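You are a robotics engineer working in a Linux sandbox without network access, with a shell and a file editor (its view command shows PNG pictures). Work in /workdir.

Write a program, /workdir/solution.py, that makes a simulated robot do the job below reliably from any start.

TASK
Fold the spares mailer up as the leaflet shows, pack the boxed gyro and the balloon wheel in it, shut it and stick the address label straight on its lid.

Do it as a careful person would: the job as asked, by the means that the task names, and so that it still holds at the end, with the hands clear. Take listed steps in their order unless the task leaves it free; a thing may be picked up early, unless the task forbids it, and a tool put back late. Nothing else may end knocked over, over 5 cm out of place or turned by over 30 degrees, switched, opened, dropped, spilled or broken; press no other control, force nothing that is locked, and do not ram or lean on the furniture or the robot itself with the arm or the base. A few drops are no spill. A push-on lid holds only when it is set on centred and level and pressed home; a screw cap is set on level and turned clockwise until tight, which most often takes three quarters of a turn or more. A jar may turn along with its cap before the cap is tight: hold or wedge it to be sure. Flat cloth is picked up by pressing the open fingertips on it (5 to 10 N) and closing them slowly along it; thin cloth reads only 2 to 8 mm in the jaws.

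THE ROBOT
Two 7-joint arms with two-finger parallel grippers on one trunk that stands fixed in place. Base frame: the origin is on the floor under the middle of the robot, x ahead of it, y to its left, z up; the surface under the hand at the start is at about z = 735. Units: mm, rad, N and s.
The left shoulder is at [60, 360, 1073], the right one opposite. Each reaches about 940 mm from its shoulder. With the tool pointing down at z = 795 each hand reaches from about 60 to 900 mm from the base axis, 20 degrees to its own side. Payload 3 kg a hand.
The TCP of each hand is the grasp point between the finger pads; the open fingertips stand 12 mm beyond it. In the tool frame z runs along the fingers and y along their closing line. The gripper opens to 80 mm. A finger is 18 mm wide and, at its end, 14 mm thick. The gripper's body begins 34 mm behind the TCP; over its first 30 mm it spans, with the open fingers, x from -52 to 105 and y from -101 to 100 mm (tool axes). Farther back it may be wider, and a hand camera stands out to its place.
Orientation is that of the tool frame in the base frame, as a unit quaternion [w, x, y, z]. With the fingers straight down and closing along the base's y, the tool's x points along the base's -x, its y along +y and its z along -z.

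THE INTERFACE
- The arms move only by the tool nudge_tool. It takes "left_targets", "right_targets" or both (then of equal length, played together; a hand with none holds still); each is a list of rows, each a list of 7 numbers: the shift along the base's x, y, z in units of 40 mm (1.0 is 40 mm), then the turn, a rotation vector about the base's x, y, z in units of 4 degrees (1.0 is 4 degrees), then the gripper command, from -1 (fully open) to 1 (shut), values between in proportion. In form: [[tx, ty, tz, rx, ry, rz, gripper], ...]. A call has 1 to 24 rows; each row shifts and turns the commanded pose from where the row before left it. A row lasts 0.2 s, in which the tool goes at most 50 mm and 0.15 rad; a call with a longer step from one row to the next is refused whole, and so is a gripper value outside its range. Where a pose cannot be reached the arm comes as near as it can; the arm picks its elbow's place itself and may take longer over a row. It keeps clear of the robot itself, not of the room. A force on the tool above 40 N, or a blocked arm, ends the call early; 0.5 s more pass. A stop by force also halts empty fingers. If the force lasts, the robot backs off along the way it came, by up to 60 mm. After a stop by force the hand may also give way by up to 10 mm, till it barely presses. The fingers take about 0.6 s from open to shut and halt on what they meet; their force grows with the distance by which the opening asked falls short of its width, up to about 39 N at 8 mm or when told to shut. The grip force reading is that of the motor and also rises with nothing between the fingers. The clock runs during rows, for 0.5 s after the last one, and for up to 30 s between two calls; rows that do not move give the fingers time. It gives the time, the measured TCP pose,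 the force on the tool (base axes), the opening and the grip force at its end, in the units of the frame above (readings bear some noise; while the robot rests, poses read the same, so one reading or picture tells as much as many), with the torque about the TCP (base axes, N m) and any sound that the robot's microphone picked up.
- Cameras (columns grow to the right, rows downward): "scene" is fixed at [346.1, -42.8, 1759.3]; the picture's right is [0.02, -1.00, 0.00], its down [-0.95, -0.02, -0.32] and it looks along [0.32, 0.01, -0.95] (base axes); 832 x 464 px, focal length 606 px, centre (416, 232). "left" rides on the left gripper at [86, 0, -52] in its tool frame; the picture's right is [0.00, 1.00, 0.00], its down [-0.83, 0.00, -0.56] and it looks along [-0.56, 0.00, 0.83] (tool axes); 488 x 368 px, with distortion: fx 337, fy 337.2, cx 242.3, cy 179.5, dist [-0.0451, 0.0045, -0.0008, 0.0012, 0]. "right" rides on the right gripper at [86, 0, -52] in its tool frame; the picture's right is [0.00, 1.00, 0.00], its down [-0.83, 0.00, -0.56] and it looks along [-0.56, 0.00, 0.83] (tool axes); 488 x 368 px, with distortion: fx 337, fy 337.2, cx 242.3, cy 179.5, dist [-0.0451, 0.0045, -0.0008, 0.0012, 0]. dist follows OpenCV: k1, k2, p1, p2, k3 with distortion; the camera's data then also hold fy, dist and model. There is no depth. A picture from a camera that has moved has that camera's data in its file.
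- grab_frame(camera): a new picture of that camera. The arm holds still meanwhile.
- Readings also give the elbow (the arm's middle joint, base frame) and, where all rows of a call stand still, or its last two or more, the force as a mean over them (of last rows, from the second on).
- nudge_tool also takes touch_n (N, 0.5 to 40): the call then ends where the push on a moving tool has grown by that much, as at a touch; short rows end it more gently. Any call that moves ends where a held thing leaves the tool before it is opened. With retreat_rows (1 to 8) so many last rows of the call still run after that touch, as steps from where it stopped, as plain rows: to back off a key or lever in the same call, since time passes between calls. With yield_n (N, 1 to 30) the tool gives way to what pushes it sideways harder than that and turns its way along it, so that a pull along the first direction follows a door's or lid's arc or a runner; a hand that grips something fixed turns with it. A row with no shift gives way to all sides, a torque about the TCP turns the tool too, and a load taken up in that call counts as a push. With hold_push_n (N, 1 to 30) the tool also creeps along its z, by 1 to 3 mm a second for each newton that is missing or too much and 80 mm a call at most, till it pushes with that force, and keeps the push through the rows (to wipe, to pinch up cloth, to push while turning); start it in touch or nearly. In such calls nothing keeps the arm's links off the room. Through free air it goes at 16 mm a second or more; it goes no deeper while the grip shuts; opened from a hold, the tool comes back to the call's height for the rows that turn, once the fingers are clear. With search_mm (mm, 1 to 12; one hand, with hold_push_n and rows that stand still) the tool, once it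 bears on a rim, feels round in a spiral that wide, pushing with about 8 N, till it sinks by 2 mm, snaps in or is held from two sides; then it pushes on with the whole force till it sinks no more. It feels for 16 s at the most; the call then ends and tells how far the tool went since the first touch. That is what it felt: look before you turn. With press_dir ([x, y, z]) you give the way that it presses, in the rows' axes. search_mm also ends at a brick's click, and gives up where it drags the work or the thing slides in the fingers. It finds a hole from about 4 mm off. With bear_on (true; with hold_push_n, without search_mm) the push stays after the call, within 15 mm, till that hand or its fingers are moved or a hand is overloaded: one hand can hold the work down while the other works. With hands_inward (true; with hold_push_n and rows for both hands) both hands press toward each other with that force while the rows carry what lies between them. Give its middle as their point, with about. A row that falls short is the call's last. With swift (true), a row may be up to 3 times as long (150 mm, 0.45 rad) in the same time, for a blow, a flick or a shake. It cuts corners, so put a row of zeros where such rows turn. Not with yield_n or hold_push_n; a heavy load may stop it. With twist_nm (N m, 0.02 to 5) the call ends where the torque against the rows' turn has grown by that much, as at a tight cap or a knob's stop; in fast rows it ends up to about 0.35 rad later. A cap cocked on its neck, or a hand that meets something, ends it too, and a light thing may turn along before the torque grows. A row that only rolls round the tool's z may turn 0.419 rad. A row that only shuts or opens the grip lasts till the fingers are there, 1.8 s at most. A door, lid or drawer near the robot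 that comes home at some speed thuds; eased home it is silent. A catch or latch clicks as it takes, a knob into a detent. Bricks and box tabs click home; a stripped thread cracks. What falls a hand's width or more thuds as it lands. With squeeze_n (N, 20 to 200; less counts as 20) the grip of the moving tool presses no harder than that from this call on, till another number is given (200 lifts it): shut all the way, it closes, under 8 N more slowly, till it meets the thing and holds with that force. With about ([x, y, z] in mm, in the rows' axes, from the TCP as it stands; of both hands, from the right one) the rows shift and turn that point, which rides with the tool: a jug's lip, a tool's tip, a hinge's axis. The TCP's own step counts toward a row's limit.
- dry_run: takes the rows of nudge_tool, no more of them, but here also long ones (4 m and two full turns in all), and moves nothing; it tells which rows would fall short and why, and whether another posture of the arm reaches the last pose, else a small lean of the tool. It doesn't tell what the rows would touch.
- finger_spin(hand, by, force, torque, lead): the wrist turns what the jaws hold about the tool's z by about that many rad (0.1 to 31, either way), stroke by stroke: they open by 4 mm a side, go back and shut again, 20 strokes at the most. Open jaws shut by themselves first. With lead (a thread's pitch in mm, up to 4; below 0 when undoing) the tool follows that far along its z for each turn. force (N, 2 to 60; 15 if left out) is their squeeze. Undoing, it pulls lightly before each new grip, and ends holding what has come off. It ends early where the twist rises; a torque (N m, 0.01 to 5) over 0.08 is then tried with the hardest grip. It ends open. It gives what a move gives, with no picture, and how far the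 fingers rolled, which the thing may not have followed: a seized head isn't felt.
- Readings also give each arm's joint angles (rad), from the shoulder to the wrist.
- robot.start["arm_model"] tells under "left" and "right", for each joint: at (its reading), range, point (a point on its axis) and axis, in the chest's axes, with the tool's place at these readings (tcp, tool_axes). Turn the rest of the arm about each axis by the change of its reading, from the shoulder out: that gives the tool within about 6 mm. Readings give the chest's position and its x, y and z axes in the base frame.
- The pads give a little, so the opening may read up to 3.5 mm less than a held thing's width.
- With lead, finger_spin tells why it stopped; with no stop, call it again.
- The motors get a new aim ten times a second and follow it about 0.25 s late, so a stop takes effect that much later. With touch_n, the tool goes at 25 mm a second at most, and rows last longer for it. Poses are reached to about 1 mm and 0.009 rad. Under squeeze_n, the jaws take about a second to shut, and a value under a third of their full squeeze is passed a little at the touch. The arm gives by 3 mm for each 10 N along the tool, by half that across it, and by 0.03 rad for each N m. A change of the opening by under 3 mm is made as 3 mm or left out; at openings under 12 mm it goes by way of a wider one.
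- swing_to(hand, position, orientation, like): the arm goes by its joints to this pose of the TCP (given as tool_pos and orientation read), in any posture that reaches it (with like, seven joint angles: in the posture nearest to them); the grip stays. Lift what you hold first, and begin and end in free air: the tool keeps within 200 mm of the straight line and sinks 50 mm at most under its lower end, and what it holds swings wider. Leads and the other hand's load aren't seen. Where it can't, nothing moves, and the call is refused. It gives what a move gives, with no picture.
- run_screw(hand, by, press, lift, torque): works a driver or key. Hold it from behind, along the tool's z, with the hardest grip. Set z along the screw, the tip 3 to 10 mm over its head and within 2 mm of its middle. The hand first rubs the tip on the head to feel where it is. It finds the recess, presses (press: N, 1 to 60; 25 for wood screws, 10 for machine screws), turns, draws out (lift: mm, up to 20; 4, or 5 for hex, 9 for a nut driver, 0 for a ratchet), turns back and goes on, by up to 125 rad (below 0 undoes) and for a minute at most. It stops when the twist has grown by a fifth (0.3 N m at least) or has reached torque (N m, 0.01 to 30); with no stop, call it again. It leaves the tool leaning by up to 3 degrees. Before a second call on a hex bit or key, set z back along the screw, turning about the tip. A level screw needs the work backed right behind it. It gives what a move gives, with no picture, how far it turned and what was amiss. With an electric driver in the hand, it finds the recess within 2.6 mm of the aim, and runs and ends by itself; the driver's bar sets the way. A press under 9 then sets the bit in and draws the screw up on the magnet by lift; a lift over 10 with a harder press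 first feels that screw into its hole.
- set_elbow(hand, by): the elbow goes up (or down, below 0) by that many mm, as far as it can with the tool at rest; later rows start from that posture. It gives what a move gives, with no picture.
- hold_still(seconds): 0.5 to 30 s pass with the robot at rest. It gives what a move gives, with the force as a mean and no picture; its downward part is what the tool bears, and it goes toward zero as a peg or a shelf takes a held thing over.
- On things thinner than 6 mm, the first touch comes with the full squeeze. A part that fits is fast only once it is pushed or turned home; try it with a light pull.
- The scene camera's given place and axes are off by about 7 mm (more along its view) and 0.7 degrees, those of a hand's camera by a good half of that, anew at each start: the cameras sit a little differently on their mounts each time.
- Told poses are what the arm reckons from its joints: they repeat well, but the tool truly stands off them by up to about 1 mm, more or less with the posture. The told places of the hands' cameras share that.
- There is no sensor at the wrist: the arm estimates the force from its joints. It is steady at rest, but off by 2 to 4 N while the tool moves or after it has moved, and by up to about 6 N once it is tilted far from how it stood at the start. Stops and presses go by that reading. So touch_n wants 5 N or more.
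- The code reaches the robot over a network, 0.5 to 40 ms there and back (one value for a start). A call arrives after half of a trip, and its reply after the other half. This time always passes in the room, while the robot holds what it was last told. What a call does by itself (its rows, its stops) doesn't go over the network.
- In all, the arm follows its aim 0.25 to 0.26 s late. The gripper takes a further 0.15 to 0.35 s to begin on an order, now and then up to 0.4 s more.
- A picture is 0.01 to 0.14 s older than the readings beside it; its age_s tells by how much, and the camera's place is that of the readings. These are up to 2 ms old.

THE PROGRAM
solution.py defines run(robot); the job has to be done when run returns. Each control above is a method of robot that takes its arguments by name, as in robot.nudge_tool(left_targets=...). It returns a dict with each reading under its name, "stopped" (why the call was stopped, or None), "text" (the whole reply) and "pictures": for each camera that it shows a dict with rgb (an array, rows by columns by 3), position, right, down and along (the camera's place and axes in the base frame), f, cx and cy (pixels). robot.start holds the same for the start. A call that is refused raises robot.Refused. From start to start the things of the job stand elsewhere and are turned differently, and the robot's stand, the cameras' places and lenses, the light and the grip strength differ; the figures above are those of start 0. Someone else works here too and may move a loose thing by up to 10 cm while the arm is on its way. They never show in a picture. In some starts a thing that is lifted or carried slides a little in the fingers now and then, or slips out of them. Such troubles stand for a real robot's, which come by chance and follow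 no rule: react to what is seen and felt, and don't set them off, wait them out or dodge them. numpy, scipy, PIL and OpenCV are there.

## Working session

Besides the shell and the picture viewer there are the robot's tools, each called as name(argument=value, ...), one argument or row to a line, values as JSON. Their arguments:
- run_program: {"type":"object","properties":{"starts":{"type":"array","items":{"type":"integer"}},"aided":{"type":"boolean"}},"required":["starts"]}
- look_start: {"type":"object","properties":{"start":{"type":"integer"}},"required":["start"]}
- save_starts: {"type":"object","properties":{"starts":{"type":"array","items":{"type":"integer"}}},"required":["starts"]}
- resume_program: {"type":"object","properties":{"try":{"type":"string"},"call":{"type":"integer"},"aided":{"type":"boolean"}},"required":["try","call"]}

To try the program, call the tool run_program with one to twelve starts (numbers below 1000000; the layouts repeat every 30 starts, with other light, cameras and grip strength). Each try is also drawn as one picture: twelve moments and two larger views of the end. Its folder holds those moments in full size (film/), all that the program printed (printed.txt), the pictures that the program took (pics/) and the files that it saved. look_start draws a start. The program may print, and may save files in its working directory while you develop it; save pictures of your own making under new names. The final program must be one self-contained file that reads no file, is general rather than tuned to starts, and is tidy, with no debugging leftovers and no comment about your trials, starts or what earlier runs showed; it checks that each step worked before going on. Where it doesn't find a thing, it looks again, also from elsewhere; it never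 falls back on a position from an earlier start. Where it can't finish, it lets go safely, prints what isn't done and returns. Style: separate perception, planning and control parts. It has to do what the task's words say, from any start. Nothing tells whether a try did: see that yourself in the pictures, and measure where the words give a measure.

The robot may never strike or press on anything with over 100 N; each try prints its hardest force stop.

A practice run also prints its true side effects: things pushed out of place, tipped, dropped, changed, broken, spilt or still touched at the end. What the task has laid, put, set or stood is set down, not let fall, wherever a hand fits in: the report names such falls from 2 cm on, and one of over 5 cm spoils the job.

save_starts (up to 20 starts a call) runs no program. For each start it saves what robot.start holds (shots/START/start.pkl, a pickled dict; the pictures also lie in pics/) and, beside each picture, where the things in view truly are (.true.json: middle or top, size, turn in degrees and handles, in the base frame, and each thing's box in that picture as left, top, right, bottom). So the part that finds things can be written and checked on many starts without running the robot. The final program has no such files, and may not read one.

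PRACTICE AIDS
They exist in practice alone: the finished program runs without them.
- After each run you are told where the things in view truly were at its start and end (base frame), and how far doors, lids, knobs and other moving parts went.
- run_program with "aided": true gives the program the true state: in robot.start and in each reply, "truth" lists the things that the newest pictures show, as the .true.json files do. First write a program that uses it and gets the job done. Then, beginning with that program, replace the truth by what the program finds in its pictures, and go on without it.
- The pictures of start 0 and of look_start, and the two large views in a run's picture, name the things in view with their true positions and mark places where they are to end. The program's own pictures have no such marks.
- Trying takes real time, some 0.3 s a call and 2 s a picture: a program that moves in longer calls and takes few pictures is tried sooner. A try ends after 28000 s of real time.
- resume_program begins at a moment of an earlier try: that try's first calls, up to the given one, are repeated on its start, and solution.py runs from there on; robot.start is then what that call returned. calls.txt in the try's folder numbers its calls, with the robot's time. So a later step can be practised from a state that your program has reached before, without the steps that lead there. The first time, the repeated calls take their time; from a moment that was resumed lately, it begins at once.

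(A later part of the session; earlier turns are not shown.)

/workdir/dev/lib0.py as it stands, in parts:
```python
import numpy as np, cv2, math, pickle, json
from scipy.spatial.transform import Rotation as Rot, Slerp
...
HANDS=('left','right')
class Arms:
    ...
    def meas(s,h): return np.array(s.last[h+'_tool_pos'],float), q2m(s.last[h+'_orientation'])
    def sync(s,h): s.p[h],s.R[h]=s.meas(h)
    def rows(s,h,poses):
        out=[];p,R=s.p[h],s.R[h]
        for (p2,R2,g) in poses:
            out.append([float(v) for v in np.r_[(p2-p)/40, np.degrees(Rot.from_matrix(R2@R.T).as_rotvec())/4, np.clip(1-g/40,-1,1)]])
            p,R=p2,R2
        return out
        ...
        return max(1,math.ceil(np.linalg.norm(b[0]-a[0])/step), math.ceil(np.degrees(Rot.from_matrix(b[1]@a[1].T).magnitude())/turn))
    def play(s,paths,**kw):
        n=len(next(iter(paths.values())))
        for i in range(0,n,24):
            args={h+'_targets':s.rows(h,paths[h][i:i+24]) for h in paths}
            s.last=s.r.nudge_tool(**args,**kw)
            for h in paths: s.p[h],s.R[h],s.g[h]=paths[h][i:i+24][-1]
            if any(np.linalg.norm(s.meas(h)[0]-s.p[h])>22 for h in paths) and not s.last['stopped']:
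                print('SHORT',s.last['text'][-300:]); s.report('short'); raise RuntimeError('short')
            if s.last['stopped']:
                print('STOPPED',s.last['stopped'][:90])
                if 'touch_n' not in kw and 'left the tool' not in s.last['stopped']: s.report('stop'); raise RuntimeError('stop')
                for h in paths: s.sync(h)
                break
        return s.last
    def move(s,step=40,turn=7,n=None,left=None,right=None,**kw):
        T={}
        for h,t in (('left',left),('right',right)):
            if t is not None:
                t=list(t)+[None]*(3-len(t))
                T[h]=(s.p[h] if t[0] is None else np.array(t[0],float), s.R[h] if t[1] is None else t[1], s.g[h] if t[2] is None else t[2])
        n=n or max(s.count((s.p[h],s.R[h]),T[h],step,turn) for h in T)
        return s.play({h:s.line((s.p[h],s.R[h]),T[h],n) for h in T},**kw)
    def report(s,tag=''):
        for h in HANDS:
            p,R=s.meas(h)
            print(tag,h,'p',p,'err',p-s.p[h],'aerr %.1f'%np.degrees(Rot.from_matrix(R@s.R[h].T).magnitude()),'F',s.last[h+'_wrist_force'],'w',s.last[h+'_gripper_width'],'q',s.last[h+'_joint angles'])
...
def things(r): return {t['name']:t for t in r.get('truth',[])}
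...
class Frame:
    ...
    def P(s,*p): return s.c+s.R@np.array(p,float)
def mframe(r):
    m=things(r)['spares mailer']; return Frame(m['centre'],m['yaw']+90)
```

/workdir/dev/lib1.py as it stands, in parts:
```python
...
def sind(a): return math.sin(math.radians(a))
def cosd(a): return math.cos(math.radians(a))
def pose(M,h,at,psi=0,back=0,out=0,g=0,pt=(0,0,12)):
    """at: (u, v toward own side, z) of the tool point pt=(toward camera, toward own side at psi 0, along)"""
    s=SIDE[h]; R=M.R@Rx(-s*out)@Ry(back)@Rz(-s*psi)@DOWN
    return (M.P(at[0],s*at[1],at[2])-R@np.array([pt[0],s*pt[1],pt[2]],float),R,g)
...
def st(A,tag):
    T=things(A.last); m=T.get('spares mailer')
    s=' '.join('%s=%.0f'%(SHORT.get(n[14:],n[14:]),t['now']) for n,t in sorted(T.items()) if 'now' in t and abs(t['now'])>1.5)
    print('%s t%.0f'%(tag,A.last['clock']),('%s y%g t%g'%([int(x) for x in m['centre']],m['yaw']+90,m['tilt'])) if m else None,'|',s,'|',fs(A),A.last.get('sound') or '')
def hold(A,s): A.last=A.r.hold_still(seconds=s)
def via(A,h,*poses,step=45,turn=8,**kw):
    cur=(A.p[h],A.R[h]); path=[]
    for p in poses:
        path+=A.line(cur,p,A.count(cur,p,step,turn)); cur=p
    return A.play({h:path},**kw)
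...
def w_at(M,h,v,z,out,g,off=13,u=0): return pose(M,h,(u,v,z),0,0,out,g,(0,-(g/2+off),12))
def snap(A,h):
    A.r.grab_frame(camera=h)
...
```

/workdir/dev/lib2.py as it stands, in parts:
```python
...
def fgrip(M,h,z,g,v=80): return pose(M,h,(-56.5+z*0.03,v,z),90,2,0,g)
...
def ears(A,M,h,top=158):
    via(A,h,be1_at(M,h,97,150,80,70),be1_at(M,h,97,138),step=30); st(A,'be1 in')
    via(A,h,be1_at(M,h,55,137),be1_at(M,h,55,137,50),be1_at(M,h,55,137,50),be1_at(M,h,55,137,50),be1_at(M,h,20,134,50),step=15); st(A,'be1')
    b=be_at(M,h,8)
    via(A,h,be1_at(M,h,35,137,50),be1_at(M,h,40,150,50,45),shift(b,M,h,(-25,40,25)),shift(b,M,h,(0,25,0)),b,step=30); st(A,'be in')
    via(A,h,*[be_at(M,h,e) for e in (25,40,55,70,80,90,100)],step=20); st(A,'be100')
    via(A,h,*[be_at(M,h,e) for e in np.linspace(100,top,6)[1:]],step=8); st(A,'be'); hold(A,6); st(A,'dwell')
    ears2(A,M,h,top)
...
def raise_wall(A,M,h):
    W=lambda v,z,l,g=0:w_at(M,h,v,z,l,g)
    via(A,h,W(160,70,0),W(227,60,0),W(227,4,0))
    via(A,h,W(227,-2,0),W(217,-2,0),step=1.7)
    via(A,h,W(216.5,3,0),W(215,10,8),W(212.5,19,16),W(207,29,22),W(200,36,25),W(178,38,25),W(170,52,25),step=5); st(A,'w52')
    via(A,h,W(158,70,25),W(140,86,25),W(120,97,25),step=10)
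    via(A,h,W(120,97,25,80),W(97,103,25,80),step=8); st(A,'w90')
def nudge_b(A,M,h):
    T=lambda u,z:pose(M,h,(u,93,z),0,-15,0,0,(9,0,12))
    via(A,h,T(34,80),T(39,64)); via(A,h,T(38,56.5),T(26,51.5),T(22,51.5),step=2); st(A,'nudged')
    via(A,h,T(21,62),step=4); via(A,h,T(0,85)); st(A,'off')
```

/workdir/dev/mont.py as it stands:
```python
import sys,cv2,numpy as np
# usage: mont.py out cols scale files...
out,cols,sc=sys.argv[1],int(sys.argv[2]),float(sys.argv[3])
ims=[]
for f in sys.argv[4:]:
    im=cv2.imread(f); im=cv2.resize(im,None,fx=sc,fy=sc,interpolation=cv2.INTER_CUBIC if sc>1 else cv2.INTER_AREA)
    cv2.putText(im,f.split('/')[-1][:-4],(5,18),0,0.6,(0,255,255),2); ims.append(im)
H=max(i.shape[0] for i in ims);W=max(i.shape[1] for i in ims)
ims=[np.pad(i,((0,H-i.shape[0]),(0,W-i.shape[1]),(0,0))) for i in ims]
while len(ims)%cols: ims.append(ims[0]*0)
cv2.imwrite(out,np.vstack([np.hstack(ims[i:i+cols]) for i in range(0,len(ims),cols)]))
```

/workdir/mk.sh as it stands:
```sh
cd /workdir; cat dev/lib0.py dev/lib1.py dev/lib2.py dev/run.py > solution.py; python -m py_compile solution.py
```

resume_program(
  try="runs/041_start0",
  call=77,
  aided=true,
)

```text
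start 0: the program ran to its end; ended at 189 s after 15 calls; force stops 0; side effects: pc box front is still touched; picture: runs/042_start0/film.png
truly, at the start (base frame, mm): spares mailer middle [619.0, -6.0, 748.0], turned -90.0 degrees; boxed gyro middle [763.0, 316.0, 755.0], turned 56.0 degrees; spares mailer inside top [623.0, -6.0, 750.0], turned -90.0 degrees; balloon wheel middle [590.0, 272.0, 755.0], turned -167.0 degrees; address label middle [707.0, -350.0, 822.0], turned -90.0 degrees; spares mailer right front ear middle [535.0, -126.0, 748.0], turned to -0.0 degrees (shut 90.0, open 0.0); spares mailer right wall top middle [620.0, -166.0, 748.0], turned to -0.0 degrees (shut 90.0, open 0.0); spares mailer right outer wall middle [620.0, -134.0, 748.0], turned to 0.0 degrees (shut 90.0, open 0.0); spares mailer right inner wall middle [620.0, -198.0, 748.0], turned to -0.0 degrees (shut 90.0, open 0.0); spares mailer right back ear middle [704.0, -125.0, 748.0], turned to 0.0 degrees (shut 90.0, open 0.0); spares mailer front wall middle [533.0, -7.0, 748.0], turned to 0.0 degrees (shut 90.0, open 0.0); spares mailer back wall middle [704.0, -5.0, 748.0], turned to -0.0 degrees (shut 90.0, open 0.0); spares mailer left inner wall middle [617.0, 186.0, 748.0], turned to -0.0 degrees (shut 90.0, open 0.0); black project board middle [702.0, -5.0, 741.0], turned -90.0 degrees; spares mailer left front ear middle [533.0, 113.0, 748.0], turned to -0.0 degrees (shut 90.0, open 0.0); spares mailer left wall top middle [617.0, 154.0, 748.0], turned to -0.0 degrees (shut 90.0, open 0.0)
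truly, at the end (base frame, mm): spares mailer middle [593.0, 0.0, 749.0], turned -94.0 degrees; boxed gyro middle [763.0, 316.0, 755.0], turned 56.0 degrees; spares mailer inside top [597.0, 0.0, 750.0], turned -94.0 degrees; balloon wheel middle [590.0, 272.0, 755.0], turned -167.0 degrees; address label middle [707.0, -350.0, 822.0], turned -90.0 degrees; spares mailer right wall top middle [587.0, -94.0, 808.0], turned to 74.9 degrees (shut 90.0, open 0.0); spares mailer left front ear middle [545.0, 124.0, 776.0], turned to 0.1 degrees (shut 90.0, open 0.0); spares mailer right inner wall middle [587.0, -91.0, 780.0], turned to 104.2 degrees (shut 90.0, open 0.0); spares mailer right outer wall middle [586.0, -98.0, 778.0], turned to 89.7 degrees (shut 90.0, open 0.0); spares mailer front wall middle [536.0, 4.0, 778.0], turned to 88.7 degrees (shut 90.0, open 0.0); spares mailer right front ear middle [554.0, -92.0, 777.0], turned to 89.5 degrees (shut 90.0, open 0.0); spares mailer right lid wing middle [668.0, -113.0, 857.0], turned to 1.3 degrees (shut 90.0, open 0.0); spares mailer left outer wall middle [602.0, 128.0, 749.0], turned to 0.2 degrees (shut 90.0, open 0.0); spares mailer left wall top middle [604.0, 160.0, 749.0], turned to -0.0 degrees (shut 90.0, open 0.0); spares mailer lid middle [675.0, -5.0, 856.0], turned to -23.1 degrees (shut 90.0, open 0.0); spares mailer back wall middle [651.0, -4.0, 778.0], turned to 87.8 degrees (shut 90.0, open 0.0)
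truly, parts that move: spares mailer right front ear turns from 90 (shut) to 0 (open) degrees: -0 at the start, -0 to 159.3 on the way, 89.5 at the end; spares mailer right wall top turns from 90 (shut) to 0 (open) degrees: -0 at the start, -0 to 98.6 on the way, 74.9 at the end; spares mailer right outer wall turns from 90 (shut) to 0 (open) degrees: 0 at the start, 0 to 90.5 on the way, 89.7 at the end; spares mailer right inner wall turns from 90 (shut) to 0 (open) degrees: -0 at the start, -0 to 109.9 on the way, 104.2 at the end; spares mailer right back ear turns from 90 (shut) to 0 (open) degrees: 0 at the start, 0 to 95 on the way, 89.5 at the end; spares mailer front wall turns from 90 (shut) to 0 (open) degrees: 0 at the start, 0 to 89.7 on the way, 88.7 at the end; spares mailer back wall turns from 90 (shut) to 0 (open) degrees: -0 at the start, -0 to 92.4 on the way, 87.8 at the end; spares mailer left inner wall turns from 90 (shut) to 0 (open) degrees: -0 at the start, -0 to -0 on the way, 0 at the end
low t171 [593, 0, 748] y-4 t0 | B=89 F=89 RBe=90 RFe=89 Ri=62 Ro=89 Rt=98 | l F[0, -2, 1] e[0, 0, 0] r F[-3, 3, 8] e[0, 2, 3] 
   w 22.3 10.0
pinch t175 [594, 1, 749] y-4 t0 | B=88 F=89 RBe=90 RFe=90 Ri=110 Ro=90 Rt=70 | l F[0, 2, 1] e[0, 0, 0] r F[-1, -4, 9] e[1, 0, 4] 
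   w 9.0 39.6
lift t177 [594, 1, 749] y-4 t0 | B=88 F=89 RBe=90 RFe=90 Ri=110 Ro=90 Rt=70 | l F[0, 0, 1] e[0, 0, 0] r F[-1, -1, 2] e[0, 0, 1] 
   w 9.0 38.8
ease t179 [593, 0, 749] y-4 t0 | B=88 F=89 RBe=90 RFe=90 Ri=105 Ro=90 Rt=70 | l F[0, -3, 2] e[0, -1, 0] r F[-2, 2, 0] e[0, 1, 0] 
   w 13.3 0.7
z14 t180 [593, 0, 749] y-4 t0 | B=88 F=89 RBe=90 RFe=90 Ri=105 Ro=90 Rt=70 | l F[1, -3, 1] e[0, -1, 0] r F[-1, 3, 5] e[1, 1, 2] 
z10 t181 [593, 0, 748] y-4 t0 | B=88 F=89 RBe=90 RFe=90 Ri=105 Ro=90 Rt=70 | l F[1, -3, 1] e[0, -1, 0] r F[-3, 2, 14] e[1, 1, 5] 
z7 t182 [593, 0, 748] y-4 t0 | B=88 F=89 RBe=90 RFe=90 Ri=105 Ro=90 Rt=70 | l F[2, -3, 1] e[0, -1, 0] r F[-5, 0, 21] e[1, 1, 8] 
z4 t183 [593, 0, 748] y-4 t0 | B=88 F=89 RBe=90 RFe=90 Ri=104 Ro=90 Rt=71 | l F[1, -3, 1] e[0, -1, 0] r F[-8, -2, 27] e[1, 1, 11] 
shut t185 [593, 0, 749] y-4 t0 | B=88 F=89 RBe=90 RFe=90 Ri=107 Ro=90 Rt=70 | l F[2, -3, 1] e[0, -1, 1] r F[-9, -1, 29] e[1, 1, 11] 
   w 10.8 39.0
open t188 [593, 0, 749] y-4 t0 | B=88 F=89 RBe=90 RFe=90 Ri=105 Ro=90 Rt=74 | l F[0, -1, 2] e[0, 0, 0] r F[0, 0, 1] e[1, 0, 12] 
up t189 [593, 0, 749] y-4 t0 | F=89 lid=-23 RBe=90 RFe=90 Ri=104 Ro=90 Rt=75 | l F[0, 0, 1] e[0, 0, 0] r F[0, 0, 0] e[0, 0, -1]
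```

```bash
cd /workdir; python dev/mont.py tmp/a.png 2 1.3 runs/042_start0/pics/*right.png runs/042_start0/film/11*; tail -16 runs/042_start0/calls.txt | tr '\n' ';'
```

```text
77 169.3 s nudge_tool;78 170.6 s nudge_tool;79 172.2 s nudge_tool;80 174.8 s hold_still;81 175.9 s nudge_tool;82 177.4 s hold_still;83 178.7 s nudge_tool;84 180.0 s nudge_tool;85 181.1 s nudge_tool;86 182.0 s nudge_tool;87 183.0 s nudge_tool;88 183.9 s nudge_tool;89 185.4 s hold_still;90 187.6 s nudge_tool;91 188.7 s nudge_tool;92 188.7 s grab_frame;
```

View /workdir/tmp/a.png

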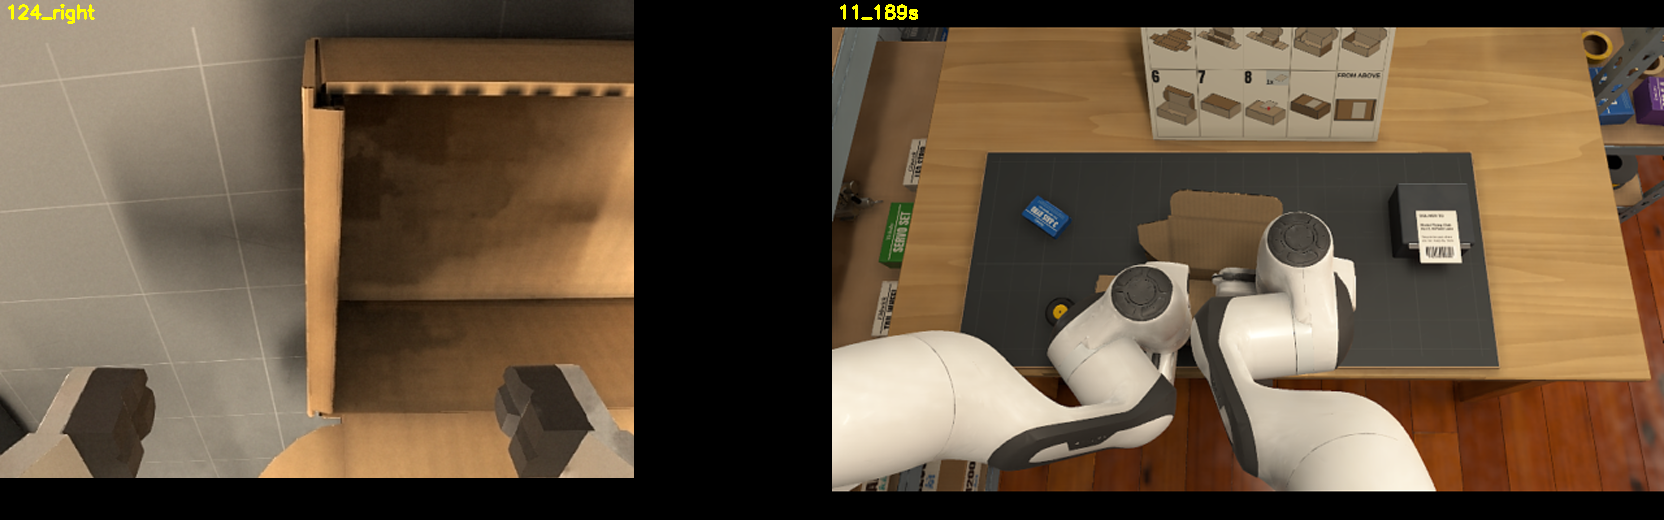

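```bash
cd /workdir; python - <<'E'
s=open('dev/lib0.py').read()
s=s.replace("            for h in paths: s.p[h]","            if s.last.get('sound'): print('SOUND',s.last['sound'])\n            for h in paths: s.p[h]")
open('dev/lib0.py','w').write(s)
s=open('dev/lib1.py').read()
s=s.replace("def hold(A,s): A.last=A.r.hold_still(seconds=s)","def hold(A,s):\n    A.last=A.r.hold_still(seconds=s)\n    if A.last.get('sound'): print('SOUND',A.last['sound'])")
open('dev/lib1.py','w').write(s)
E
cat > dev/run.py <<'E'
def run(robot):
    A=Arms(robot); M=mframe(robot.start) if 'spares mailer' in things(robot.start) else None
    h='right'; A.g['left']=0
    W=lambda z,g,v=94.5:pose(M,h,(0,v,z),0,0,0,g)
    try:
        via(A,h,W(22,30))
        for z in (14,10,7,4,2,0):
            via(A,h,W(z,30),step=1.5); st(A,'z%d'%z)
            if A.last[h+'_wrist_force'][2]>32: break
        hold(A,3); st(A,'held'); print(A.last['text'][-400:])
        via(A,h,W(30,30),W(90,80)); st(A,'up'); snap(A,h)
    except RuntimeError as e: st(A,'ERR')
E
sh mk.sh
```

```text
(no output)
```

resume_program(
  try="runs/042_start0",
  call=91,
  aided=true,
)

```text
start 0: the program ran to its end; ended at 202 s after 10 calls; force stops 0; side effects: pc box front is still touched; picture: runs/043_start0/film.png
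truly, at the start (base frame, mm): spares mailer middle [619.0, -6.0, 748.0], turned -90.0 degrees; boxed gyro middle [763.0, 316.0, 755.0], turned 56.0 degrees; spares mailer inside top [623.0, -6.0, 750.0], turned -90.0 degrees; balloon wheel middle [590.0, 272.0, 755.0], turned -167.0 degrees; address label middle [707.0, -350.0, 822.0], turned -90.0 degrees; spares mailer right front ear middle [535.0, -126.0, 748.0], turned to -0.0 degrees (shut 90.0, open 0.0); spares mailer right wall top middle [620.0, -166.0, 748.0], turned to -0.0 degrees (shut 90.0, open 0.0); spares mailer right outer wall middle [620.0, -134.0, 748.0], turned to 0.0 degrees (shut 90.0, open 0.0); spares mailer right inner wall middle [620.0, -198.0, 748.0], turned to -0.0 degrees (shut 90.0, open 0.0); spares mailer right back ear middle [704.0, -125.0, 748.0], turned to 0.0 degrees (shut 90.0, open 0.0); spares mailer front wall middle [533.0, -7.0, 748.0], turned to 0.0 degrees (shut 90.0, open 0.0); spares mailer back wall middle [704.0, -5.0, 748.0], turned to -0.0 degrees (shut 90.0, open 0.0); spares mailer left inner wall middle [617.0, 186.0, 748.0], turned to -0.0 degrees (shut 90.0, open 0.0); black project board middle [702.0, -5.0, 741.0], turned -90.0 degrees; spares mailer left front ear middle [533.0, 113.0, 748.0], turned to -0.0 degrees (shut 90.0, open 0.0); spares mailer left wall top middle [617.0, 154.0, 748.0], turned to -0.0 degrees (shut 90.0, open 0.0)
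truly, at the end (base frame, mm): spares mailer middle [593.0, 1.0, 749.0], turned -94.0 degrees; boxed gyro middle [763.0, 316.0, 755.0], turned 56.0 degrees; spares mailer inside top [597.0, 0.0, 750.0], turned -94.0 degrees; balloon wheel middle [591.0, 272.0, 755.0], turned -167.0 degrees; address label middle [707.0, -350.0, 822.0], turned -90.0 degrees; spares mailer right wall top middle [586.0, -94.0, 807.0], turned to 89.0 degrees (shut 90.0, open 0.0); spares mailer left front ear middle [545.0, 124.0, 776.0], turned to 0.1 degrees (shut 90.0, open 0.0); spares mailer right inner wall middle [586.0, -91.0, 778.0], turned to 90.3 degrees (shut 90.0, open 0.0); spares mailer right outer wall middle [586.0, -98.0, 778.0], turned to 89.5 degrees (shut 90.0, open 0.0); spares mailer front wall middle [536.0, 4.0, 777.0], turned to 89.4 degrees (shut 90.0, open 0.0); spares mailer right front ear middle [554.0, -92.0, 776.0], turned to 89.5 degrees (shut 90.0, open 0.0); spares mailer right lid wing middle [667.0, -113.0, 857.0], turned to 1.2 degrees (shut 90.0, open 0.0); spares mailer left outer wall middle [602.0, 128.0, 749.0], turned to 0.2 degrees (shut 90.0, open 0.0); spares mailer left wall top middle [604.0, 160.0, 749.0], turned to -0.0 degrees (shut 90.0, open 0.0); spares mailer lid middle [675.0, -5.0, 856.0], turned to -23.2 degrees (shut 90.0, open 0.0); spares mailer back wall middle [650.0, -3.0, 778.0], turned to 88.0 degrees (shut 90.0, open 0.0)
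truly, parts that move: spares mailer right front ear turns from 90 (shut) to 0 (open) degrees: -0 at the start, -0 to 91.4 on the way, 89.5 at the end; spares mailer right wall top turns from 90 (shut) to 0 (open) degrees: -0 at the start, -0 to 98.6 on the way, 89 at the end; spares mailer right outer wall turns from 90 (shut) to 0 (open) degrees: 0 at the start, 0 to 90.5 on the way, 89.5 at the end; spares mailer right inner wall turns from 90 (shut) to 0 (open) degrees: -0 at the start, -0 to 109.9 on the way, 90.3 at the end; spares mailer right back ear turns from 90 (shut) to 0 (open) degrees: 0 at the start, 0 to 0 on the way, 0 at the end; spares mailer front wall turns from 90 (shut) to 0 (open) degrees: 0 at the start, 0 to 89.4 on the way, 89.4 at the end; spares mailer back wall turns from 90 (shut) to 0 (open) degrees: -0 at the start, -0 to 88.6 on the way, 88 at the end; spares mailer left inner wall turns from 90 (shut) to 0 (open) degrees: -0 at the start, -0 to -0 on the way, 0 at the end
z14 t192 [593, 0, 749] y-4 t0 | B=88 F=89 RFe=90 Ri=102 Ro=90 Rt=77 | l F[1, 1, 2] e[0, 0, 0] r F[-1, 0, 1] e[0, 0, 1] 
z10 t193 [593, 1, 748] y-4 t0 | B=88 F=89 RFe=90 Ri=98 Ro=90 Rt=81 | l F[2, -1, 1] e[0, 0, 0] r F[-3, -1, 8] e[0, 1, 4] 
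z7 t194 [593, 0, 748] y-4 t0 | B=88 F=89 RFe=90 Ri=95 Ro=90 Rt=86 | l F[2, -1, 1] e[0, 0, 0] r F[-6, -2, 14] e[1, 2, 6] 
z4 t195 [593, 1, 748] y-4 t0 | B=88 F=89 RFe=90 Ri=91 Ro=90 Rt=89 | l F[3, -1, 1] e[0, 0, 0] r F[-8, -3, 20] e[1, 2, 9] 
z2 t196 [593, 1, 748] y-4 t0 | B=88 F=89 RFe=90 Ri=91 Ro=90 Rt=90 | l F[3, -1, 1] e[0, 0, 0] r F[-10, -4, 24] e[1, 2, 11] 
z0 t197 [593, 1, 748] y-4 t0 | B=88 F=89 RFe=90 Ri=90 Ro=90 Rt=90 | l F[3, -1, 1] e[0, 0, 0] r F[-8, -2, 28] e[1, 2, 13] 
held t200 [593, 1, 748] y-4 t0 | B=88 F=89 LBe=-33 RFe=90 Ri=90 Ro=90 Rt=90 | l F[3, -1, 1] e[0, 0, 0] r F[-7, -2, 28] e[1, 2, 13] 
05, 0.036, 0.999, 0.001]
right_wrist_force: [-7.4, -1.6, 27.7]
right_mean force: [-7.87, -1.84, 27.79]
right_moment: [0.04, -0.05, 0.14]
right_gripper_width: 29.9
right_finger_force: 0.0
right_joint angles: [1.031, 0.728, -0.541, 2.0, 0.661, 0.583, 0.108]
right_elbow: [231.9, -156.0, 1261.9]
chest position: [-0.6, -0.2, 1073.0]
chest axes: [[1.0, 0.0, 0.0006], [0.0, 1.0, 0.0], [-0.0006, 0.0, 1.0]]
up t202 [593, 1, 749] y-4 t0 | B=88 F=89 lid=-23 RFe=90 Ri=90 Ro=90 Rt=89 | l F[0, 0, 2] e[0, 0, 0] r F[-1, -2, 0] e[0, 0, 0]
```

```bash
cd /workdir
python - <<'E'
s=open('dev/lib0.py').read()
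a=s.index("    def play(s,paths"); b=s.index("    def move(")
s=s[:a]+'''    def play(s,paths,**kw):
        n=len(next(iter(paths.values()))); i=0
        while i<n:
            args={h+'_targets':s.rows(h,paths[h][i:i+24]) for h in paths}
            s.last=s.r.nudge_tool(**args,**kw)
            if s.last.get('sound'): print('SOUND',s.last['sound'])
            for h in paths: s.p[h],s.R[h],s.g[h]=paths[h][i:i+24][-1]
            why=s.last['stopped']
            if not why:
                if any(np.linalg.norm(s.meas(h)[0]-s.p[h])>22 for h in paths):
                    print('SHORT',s.last['text'][-300:]); s.report('short'); raise RuntimeError('short')
                i+=24; continue
            print('STOPPED',why[:70])
            if 'touch_n' not in kw and 'left the tool' not in why: s.report('stop'); raise RuntimeError('stop')
            for h in HANDS: s.sync(h)
            if 'left the tool' not in why: break
            row=re.search(r'row (\\d+)',why); i+=max(1,int(row.group(1))-1) if row else 24
            if i>=n: i=n-1
        return s.last
'''+s[b:]
s=s.replace("import numpy as np, cv2, math, pickle, json","import numpy as np, cv2, math, pickle, json, re")
open('dev/lib0.py','w').write(s)
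E
cat >> dev/lib2.py <<'E'
def roll_wall(A,M,h):
    via(A,h,*[w_at(M,h,95+46*cosd(a),61+46*sind(a),25,np.interp(a,(130,165),(80,60))) for a in (105,120,135,150,165)],w_at(M,h,50,59,25,55,0),step=10); st(A,'r180')
    via(A,h,w_at(M,h,53,38,20,49.5,0),w_at(M,h,68,24,8,32,0),step=5); st(A,'r240'); lock(A,M,h)
def lock(A,M,h):
    W=lambda z,g,v=94.5:pose(M,h,(0,v,z),0,0,0,g)
    via(A,h,W(20,22,90),step=2); via(A,h,W(20,0,93),W(20,0)); hold(A,1.5); st(A,'pinch %.1f'%A.last[h+'_gripper_width'])
    via(A,h,W(4,0),step=1.7); st(A,'press')
    via(A,h,W(4,30)); st(A,'open')
    via(A,h,W(0,30),step=1.5); st(A,'home')
    via(A,h,W(25,30),W(70,60)); st(A,'up')
def take_f(A,M,h,v=68):
    via(A,h,pose(M,h,(-15,130,95),0,0,0,40),pose(M,h,(-60,140,95),90,0,0,40),fgrip(M,h,80,40,v),fgrip(M,h,30,40,v))
    via(A,h,fgrip(M,h,30,0,v)); st(A,'take f')
def leave_f(A,M,h,v=80):
    via(A,h,fgrip(M,h,27,40,v)); via(A,h,fgrip(M,h,80,40,v),pose(M,h,(-50,190,90),90,0,25,80))
E
cat > dev/run.py <<'E'
def run(robot):
    A=Arms(robot); M=mframe(robot.start)
    N='right'; F='left'; A.g[F]=0
    try:
        lock(A,M,N)
        take_f(A,M,N); leave_f(A,M,F)
        M.c=M.P(0,-22,0); via(A,N,fgrip(M,N,30.5,0,68),step=8); via(A,N,fgrip(M,N,26,0,68),step=1.7); st(A,'moved'); M=mframe(A.last)
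        ears(A,M,F); nudge_b(A,M,F)
        raise_wall(A,M,F); roll_wall(A,M,F)
        robot.grab_frame(camera=F)
    except RuntimeError as e: st(A,'ERR')
E
sh mk.sh
```

```text
(no output)
```

resume_program(
  try="runs/041_start0",
  call=77,
  aided=true,
)

```text
start 0: the program ran to its end; ended at 176 s after 4 calls; force stops 1, the hardest at 42 N; side effects: pc box front is still touched; pc box right side is still touched; pc box right inner is still touched; picture: runs/044_start0/film.png
truly, at the start (base frame, mm): spares mailer middle [619.0, -6.0, 748.0], turned -90.0 degrees; boxed gyro middle [763.0, 316.0, 755.0], turned 56.0 degrees; spares mailer inside top [623.0, -6.0, 750.0], turned -90.0 degrees; balloon wheel middle [590.0, 272.0, 755.0], turned -167.0 degrees; address label middle [707.0, -350.0, 822.0], turned -90.0 degrees; spares mailer right front ear middle [535.0, -126.0, 748.0], turned to -0.0 degrees (shut 90.0, open 0.0); spares mailer right wall top middle [620.0, -166.0, 748.0], turned to -0.0 degrees (shut 90.0, open 0.0); spares mailer right outer wall middle [620.0, -134.0, 748.0], turned to 0.0 degrees (shut 90.0, open 0.0); spares mailer right inner wall middle [620.0, -198.0, 748.0], turned to -0.0 degrees (shut 90.0, open 0.0); spares mailer right back ear middle [704.0, -125.0, 748.0], turned to 0.0 degrees (shut 90.0, open 0.0); spares mailer front wall middle [533.0, -7.0, 748.0], turned to 0.0 degrees (shut 90.0, open 0.0); spares mailer back wall middle [704.0, -5.0, 748.0], turned to -0.0 degrees (shut 90.0, open 0.0); spares mailer left inner wall middle [617.0, 186.0, 748.0], turned to -0.0 degrees (shut 90.0, open 0.0); black project board middle [702.0, -5.0, 741.0], turned -90.0 degrees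; spares mailer left front ear middle [533.0, 113.0, 748.0], turned to -0.0 degrees (shut 90.0, open 0.0); spares mailer left wall top middle [617.0, 154.0, 748.0], turned to -0.0 degrees (shut 90.0, open 0.0)
truly, at the end (base frame, mm): spares mailer middle [595.0, 1.0, 749.0], turned -94.0 degrees; boxed gyro middle [763.0, 316.0, 755.0], turned 56.0 degrees; spares mailer inside top [599.0, 0.0, 750.0], turned -94.0 degrees; balloon wheel middle [590.0, 272.0, 755.0], turned -167.0 degrees; address label middle [707.0, -350.0, 822.0], turned -90.0 degrees; spares mailer right inner wall middle [589.0, -91.0, 780.0], turned to 107.1 degrees (shut 90.0, open 0.0); spares mailer right outer wall middle [588.0, -97.0, 778.0], turned to 90.0 degrees (shut 90.0, open 0.0); spares mailer right wall top middle [589.0, -94.0, 808.0], turned to 73.2 degrees (shut 90.0, open 0.0); spares mailer right front ear middle [556.0, -92.0, 777.0], turned to 89.6 degrees (shut 90.0, open 0.0); spares mailer left front ear middle [545.0, 124.0, 776.0], turned to 0.1 degrees (shut 90.0, open 0.0); spares mailer front wall middle [538.0, 4.0, 777.0], turned to 88.6 degrees (shut 90.0, open 0.0); spares mailer left outer wall middle [603.0, 128.0, 749.0], turned to 0.2 degrees (shut 90.0, open 0.0); spares mailer left wall top middle [605.0, 160.0, 749.0], turned to -0.0 degrees (shut 90.0, open 0.0); spares mailer right lid wing middle [669.0, -112.0, 857.0], turned to 1.3 degrees (shut 90.0, open 0.0); spares mailer back wall middle [652.0, -3.0, 778.0], turned to 88.3 degrees (shut 90.0, open 0.0); spares mailer left inner wall middle [607.0, 192.0, 749.0], turned to 0.0 degrees (shut 90.0, open 0.0)
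truly, parts that move: spares mailer right front ear turns from 90 (shut) to 0 (open) degrees: -0 at the start, -0 to 91.4 on the way, 89.6 at the end; spares mailer right wall top turns from 90 (shut) to 0 (open) degrees: -0 at the start, -0 to 98.6 on the way, 73.2 at the end; spares mailer right outer wall turns from 90 (shut) to 0 (open) degrees: 0 at the start, 0 to 90.2 on the way, 90 at the end; spares mailer right inner wall turns from 90 (shut) to 0 (open) degrees: -0 at the start, -0 to 109.8 on the way, 107.1 at the end; spares mailer right back ear turns from 90 (shut) to 0 (open) degrees: 0 at the start, 0 to 0 on the way, 0 at the end; spares mailer front wall turns from 90 (shut) to 0 (open) degrees: 0 at the start, 0 to 89.1 on the way, 88.6 at the end; spares mailer back wall turns from 90 (shut) to 0 (open) degrees: -0 at the start, -0 to 88.6 on the way, 88.3 at the end; spares mailer left inner wall turns from 90 (shut) to 0 (open) degrees: -0 at the start, -0 to -0 on the way, 0 at the end
pinch 9.0 t174 [594, 1, 749] y-4 t0 | B=88 F=89 LBe=-33 RFe=90 Ri=110 Ro=90 Rt=70 | l F[2, -2, 1] e[0, 0, 0] r F[-1, -1, 10] e[1, 0, 3] 
STOPPED stopped in row 9 (right hand): the force on the tool passed its limit 
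stop left p [542.4  82.4 791.3] err [ 0.6 -0.1 -0.1] aerr 0.6 F [0.0, 0.2, 0.9] w 2.5 q [0.045, 0.571, 0.44, 2.161, -0.522, 0.499, -0.747]
stop right p [587.7 -94.1 783.5] err [ 1.3  0.2 19. ] aerr 0.4 F [-1.3, -0.7, 2.7] w 9.0 q [1.044, 0.707, -0.56, 2.007, 0.651, 0.606, 0.103]
ERR t176 [595, 1, 749] y-4 t0 | B=88 F=89 RFe=90 Ri=107 Ro=90 Rt=73 | l F[0, 0, 1] e[1, 0, 0] r F[-1, -1, 3] e[1, 0, 19]
```

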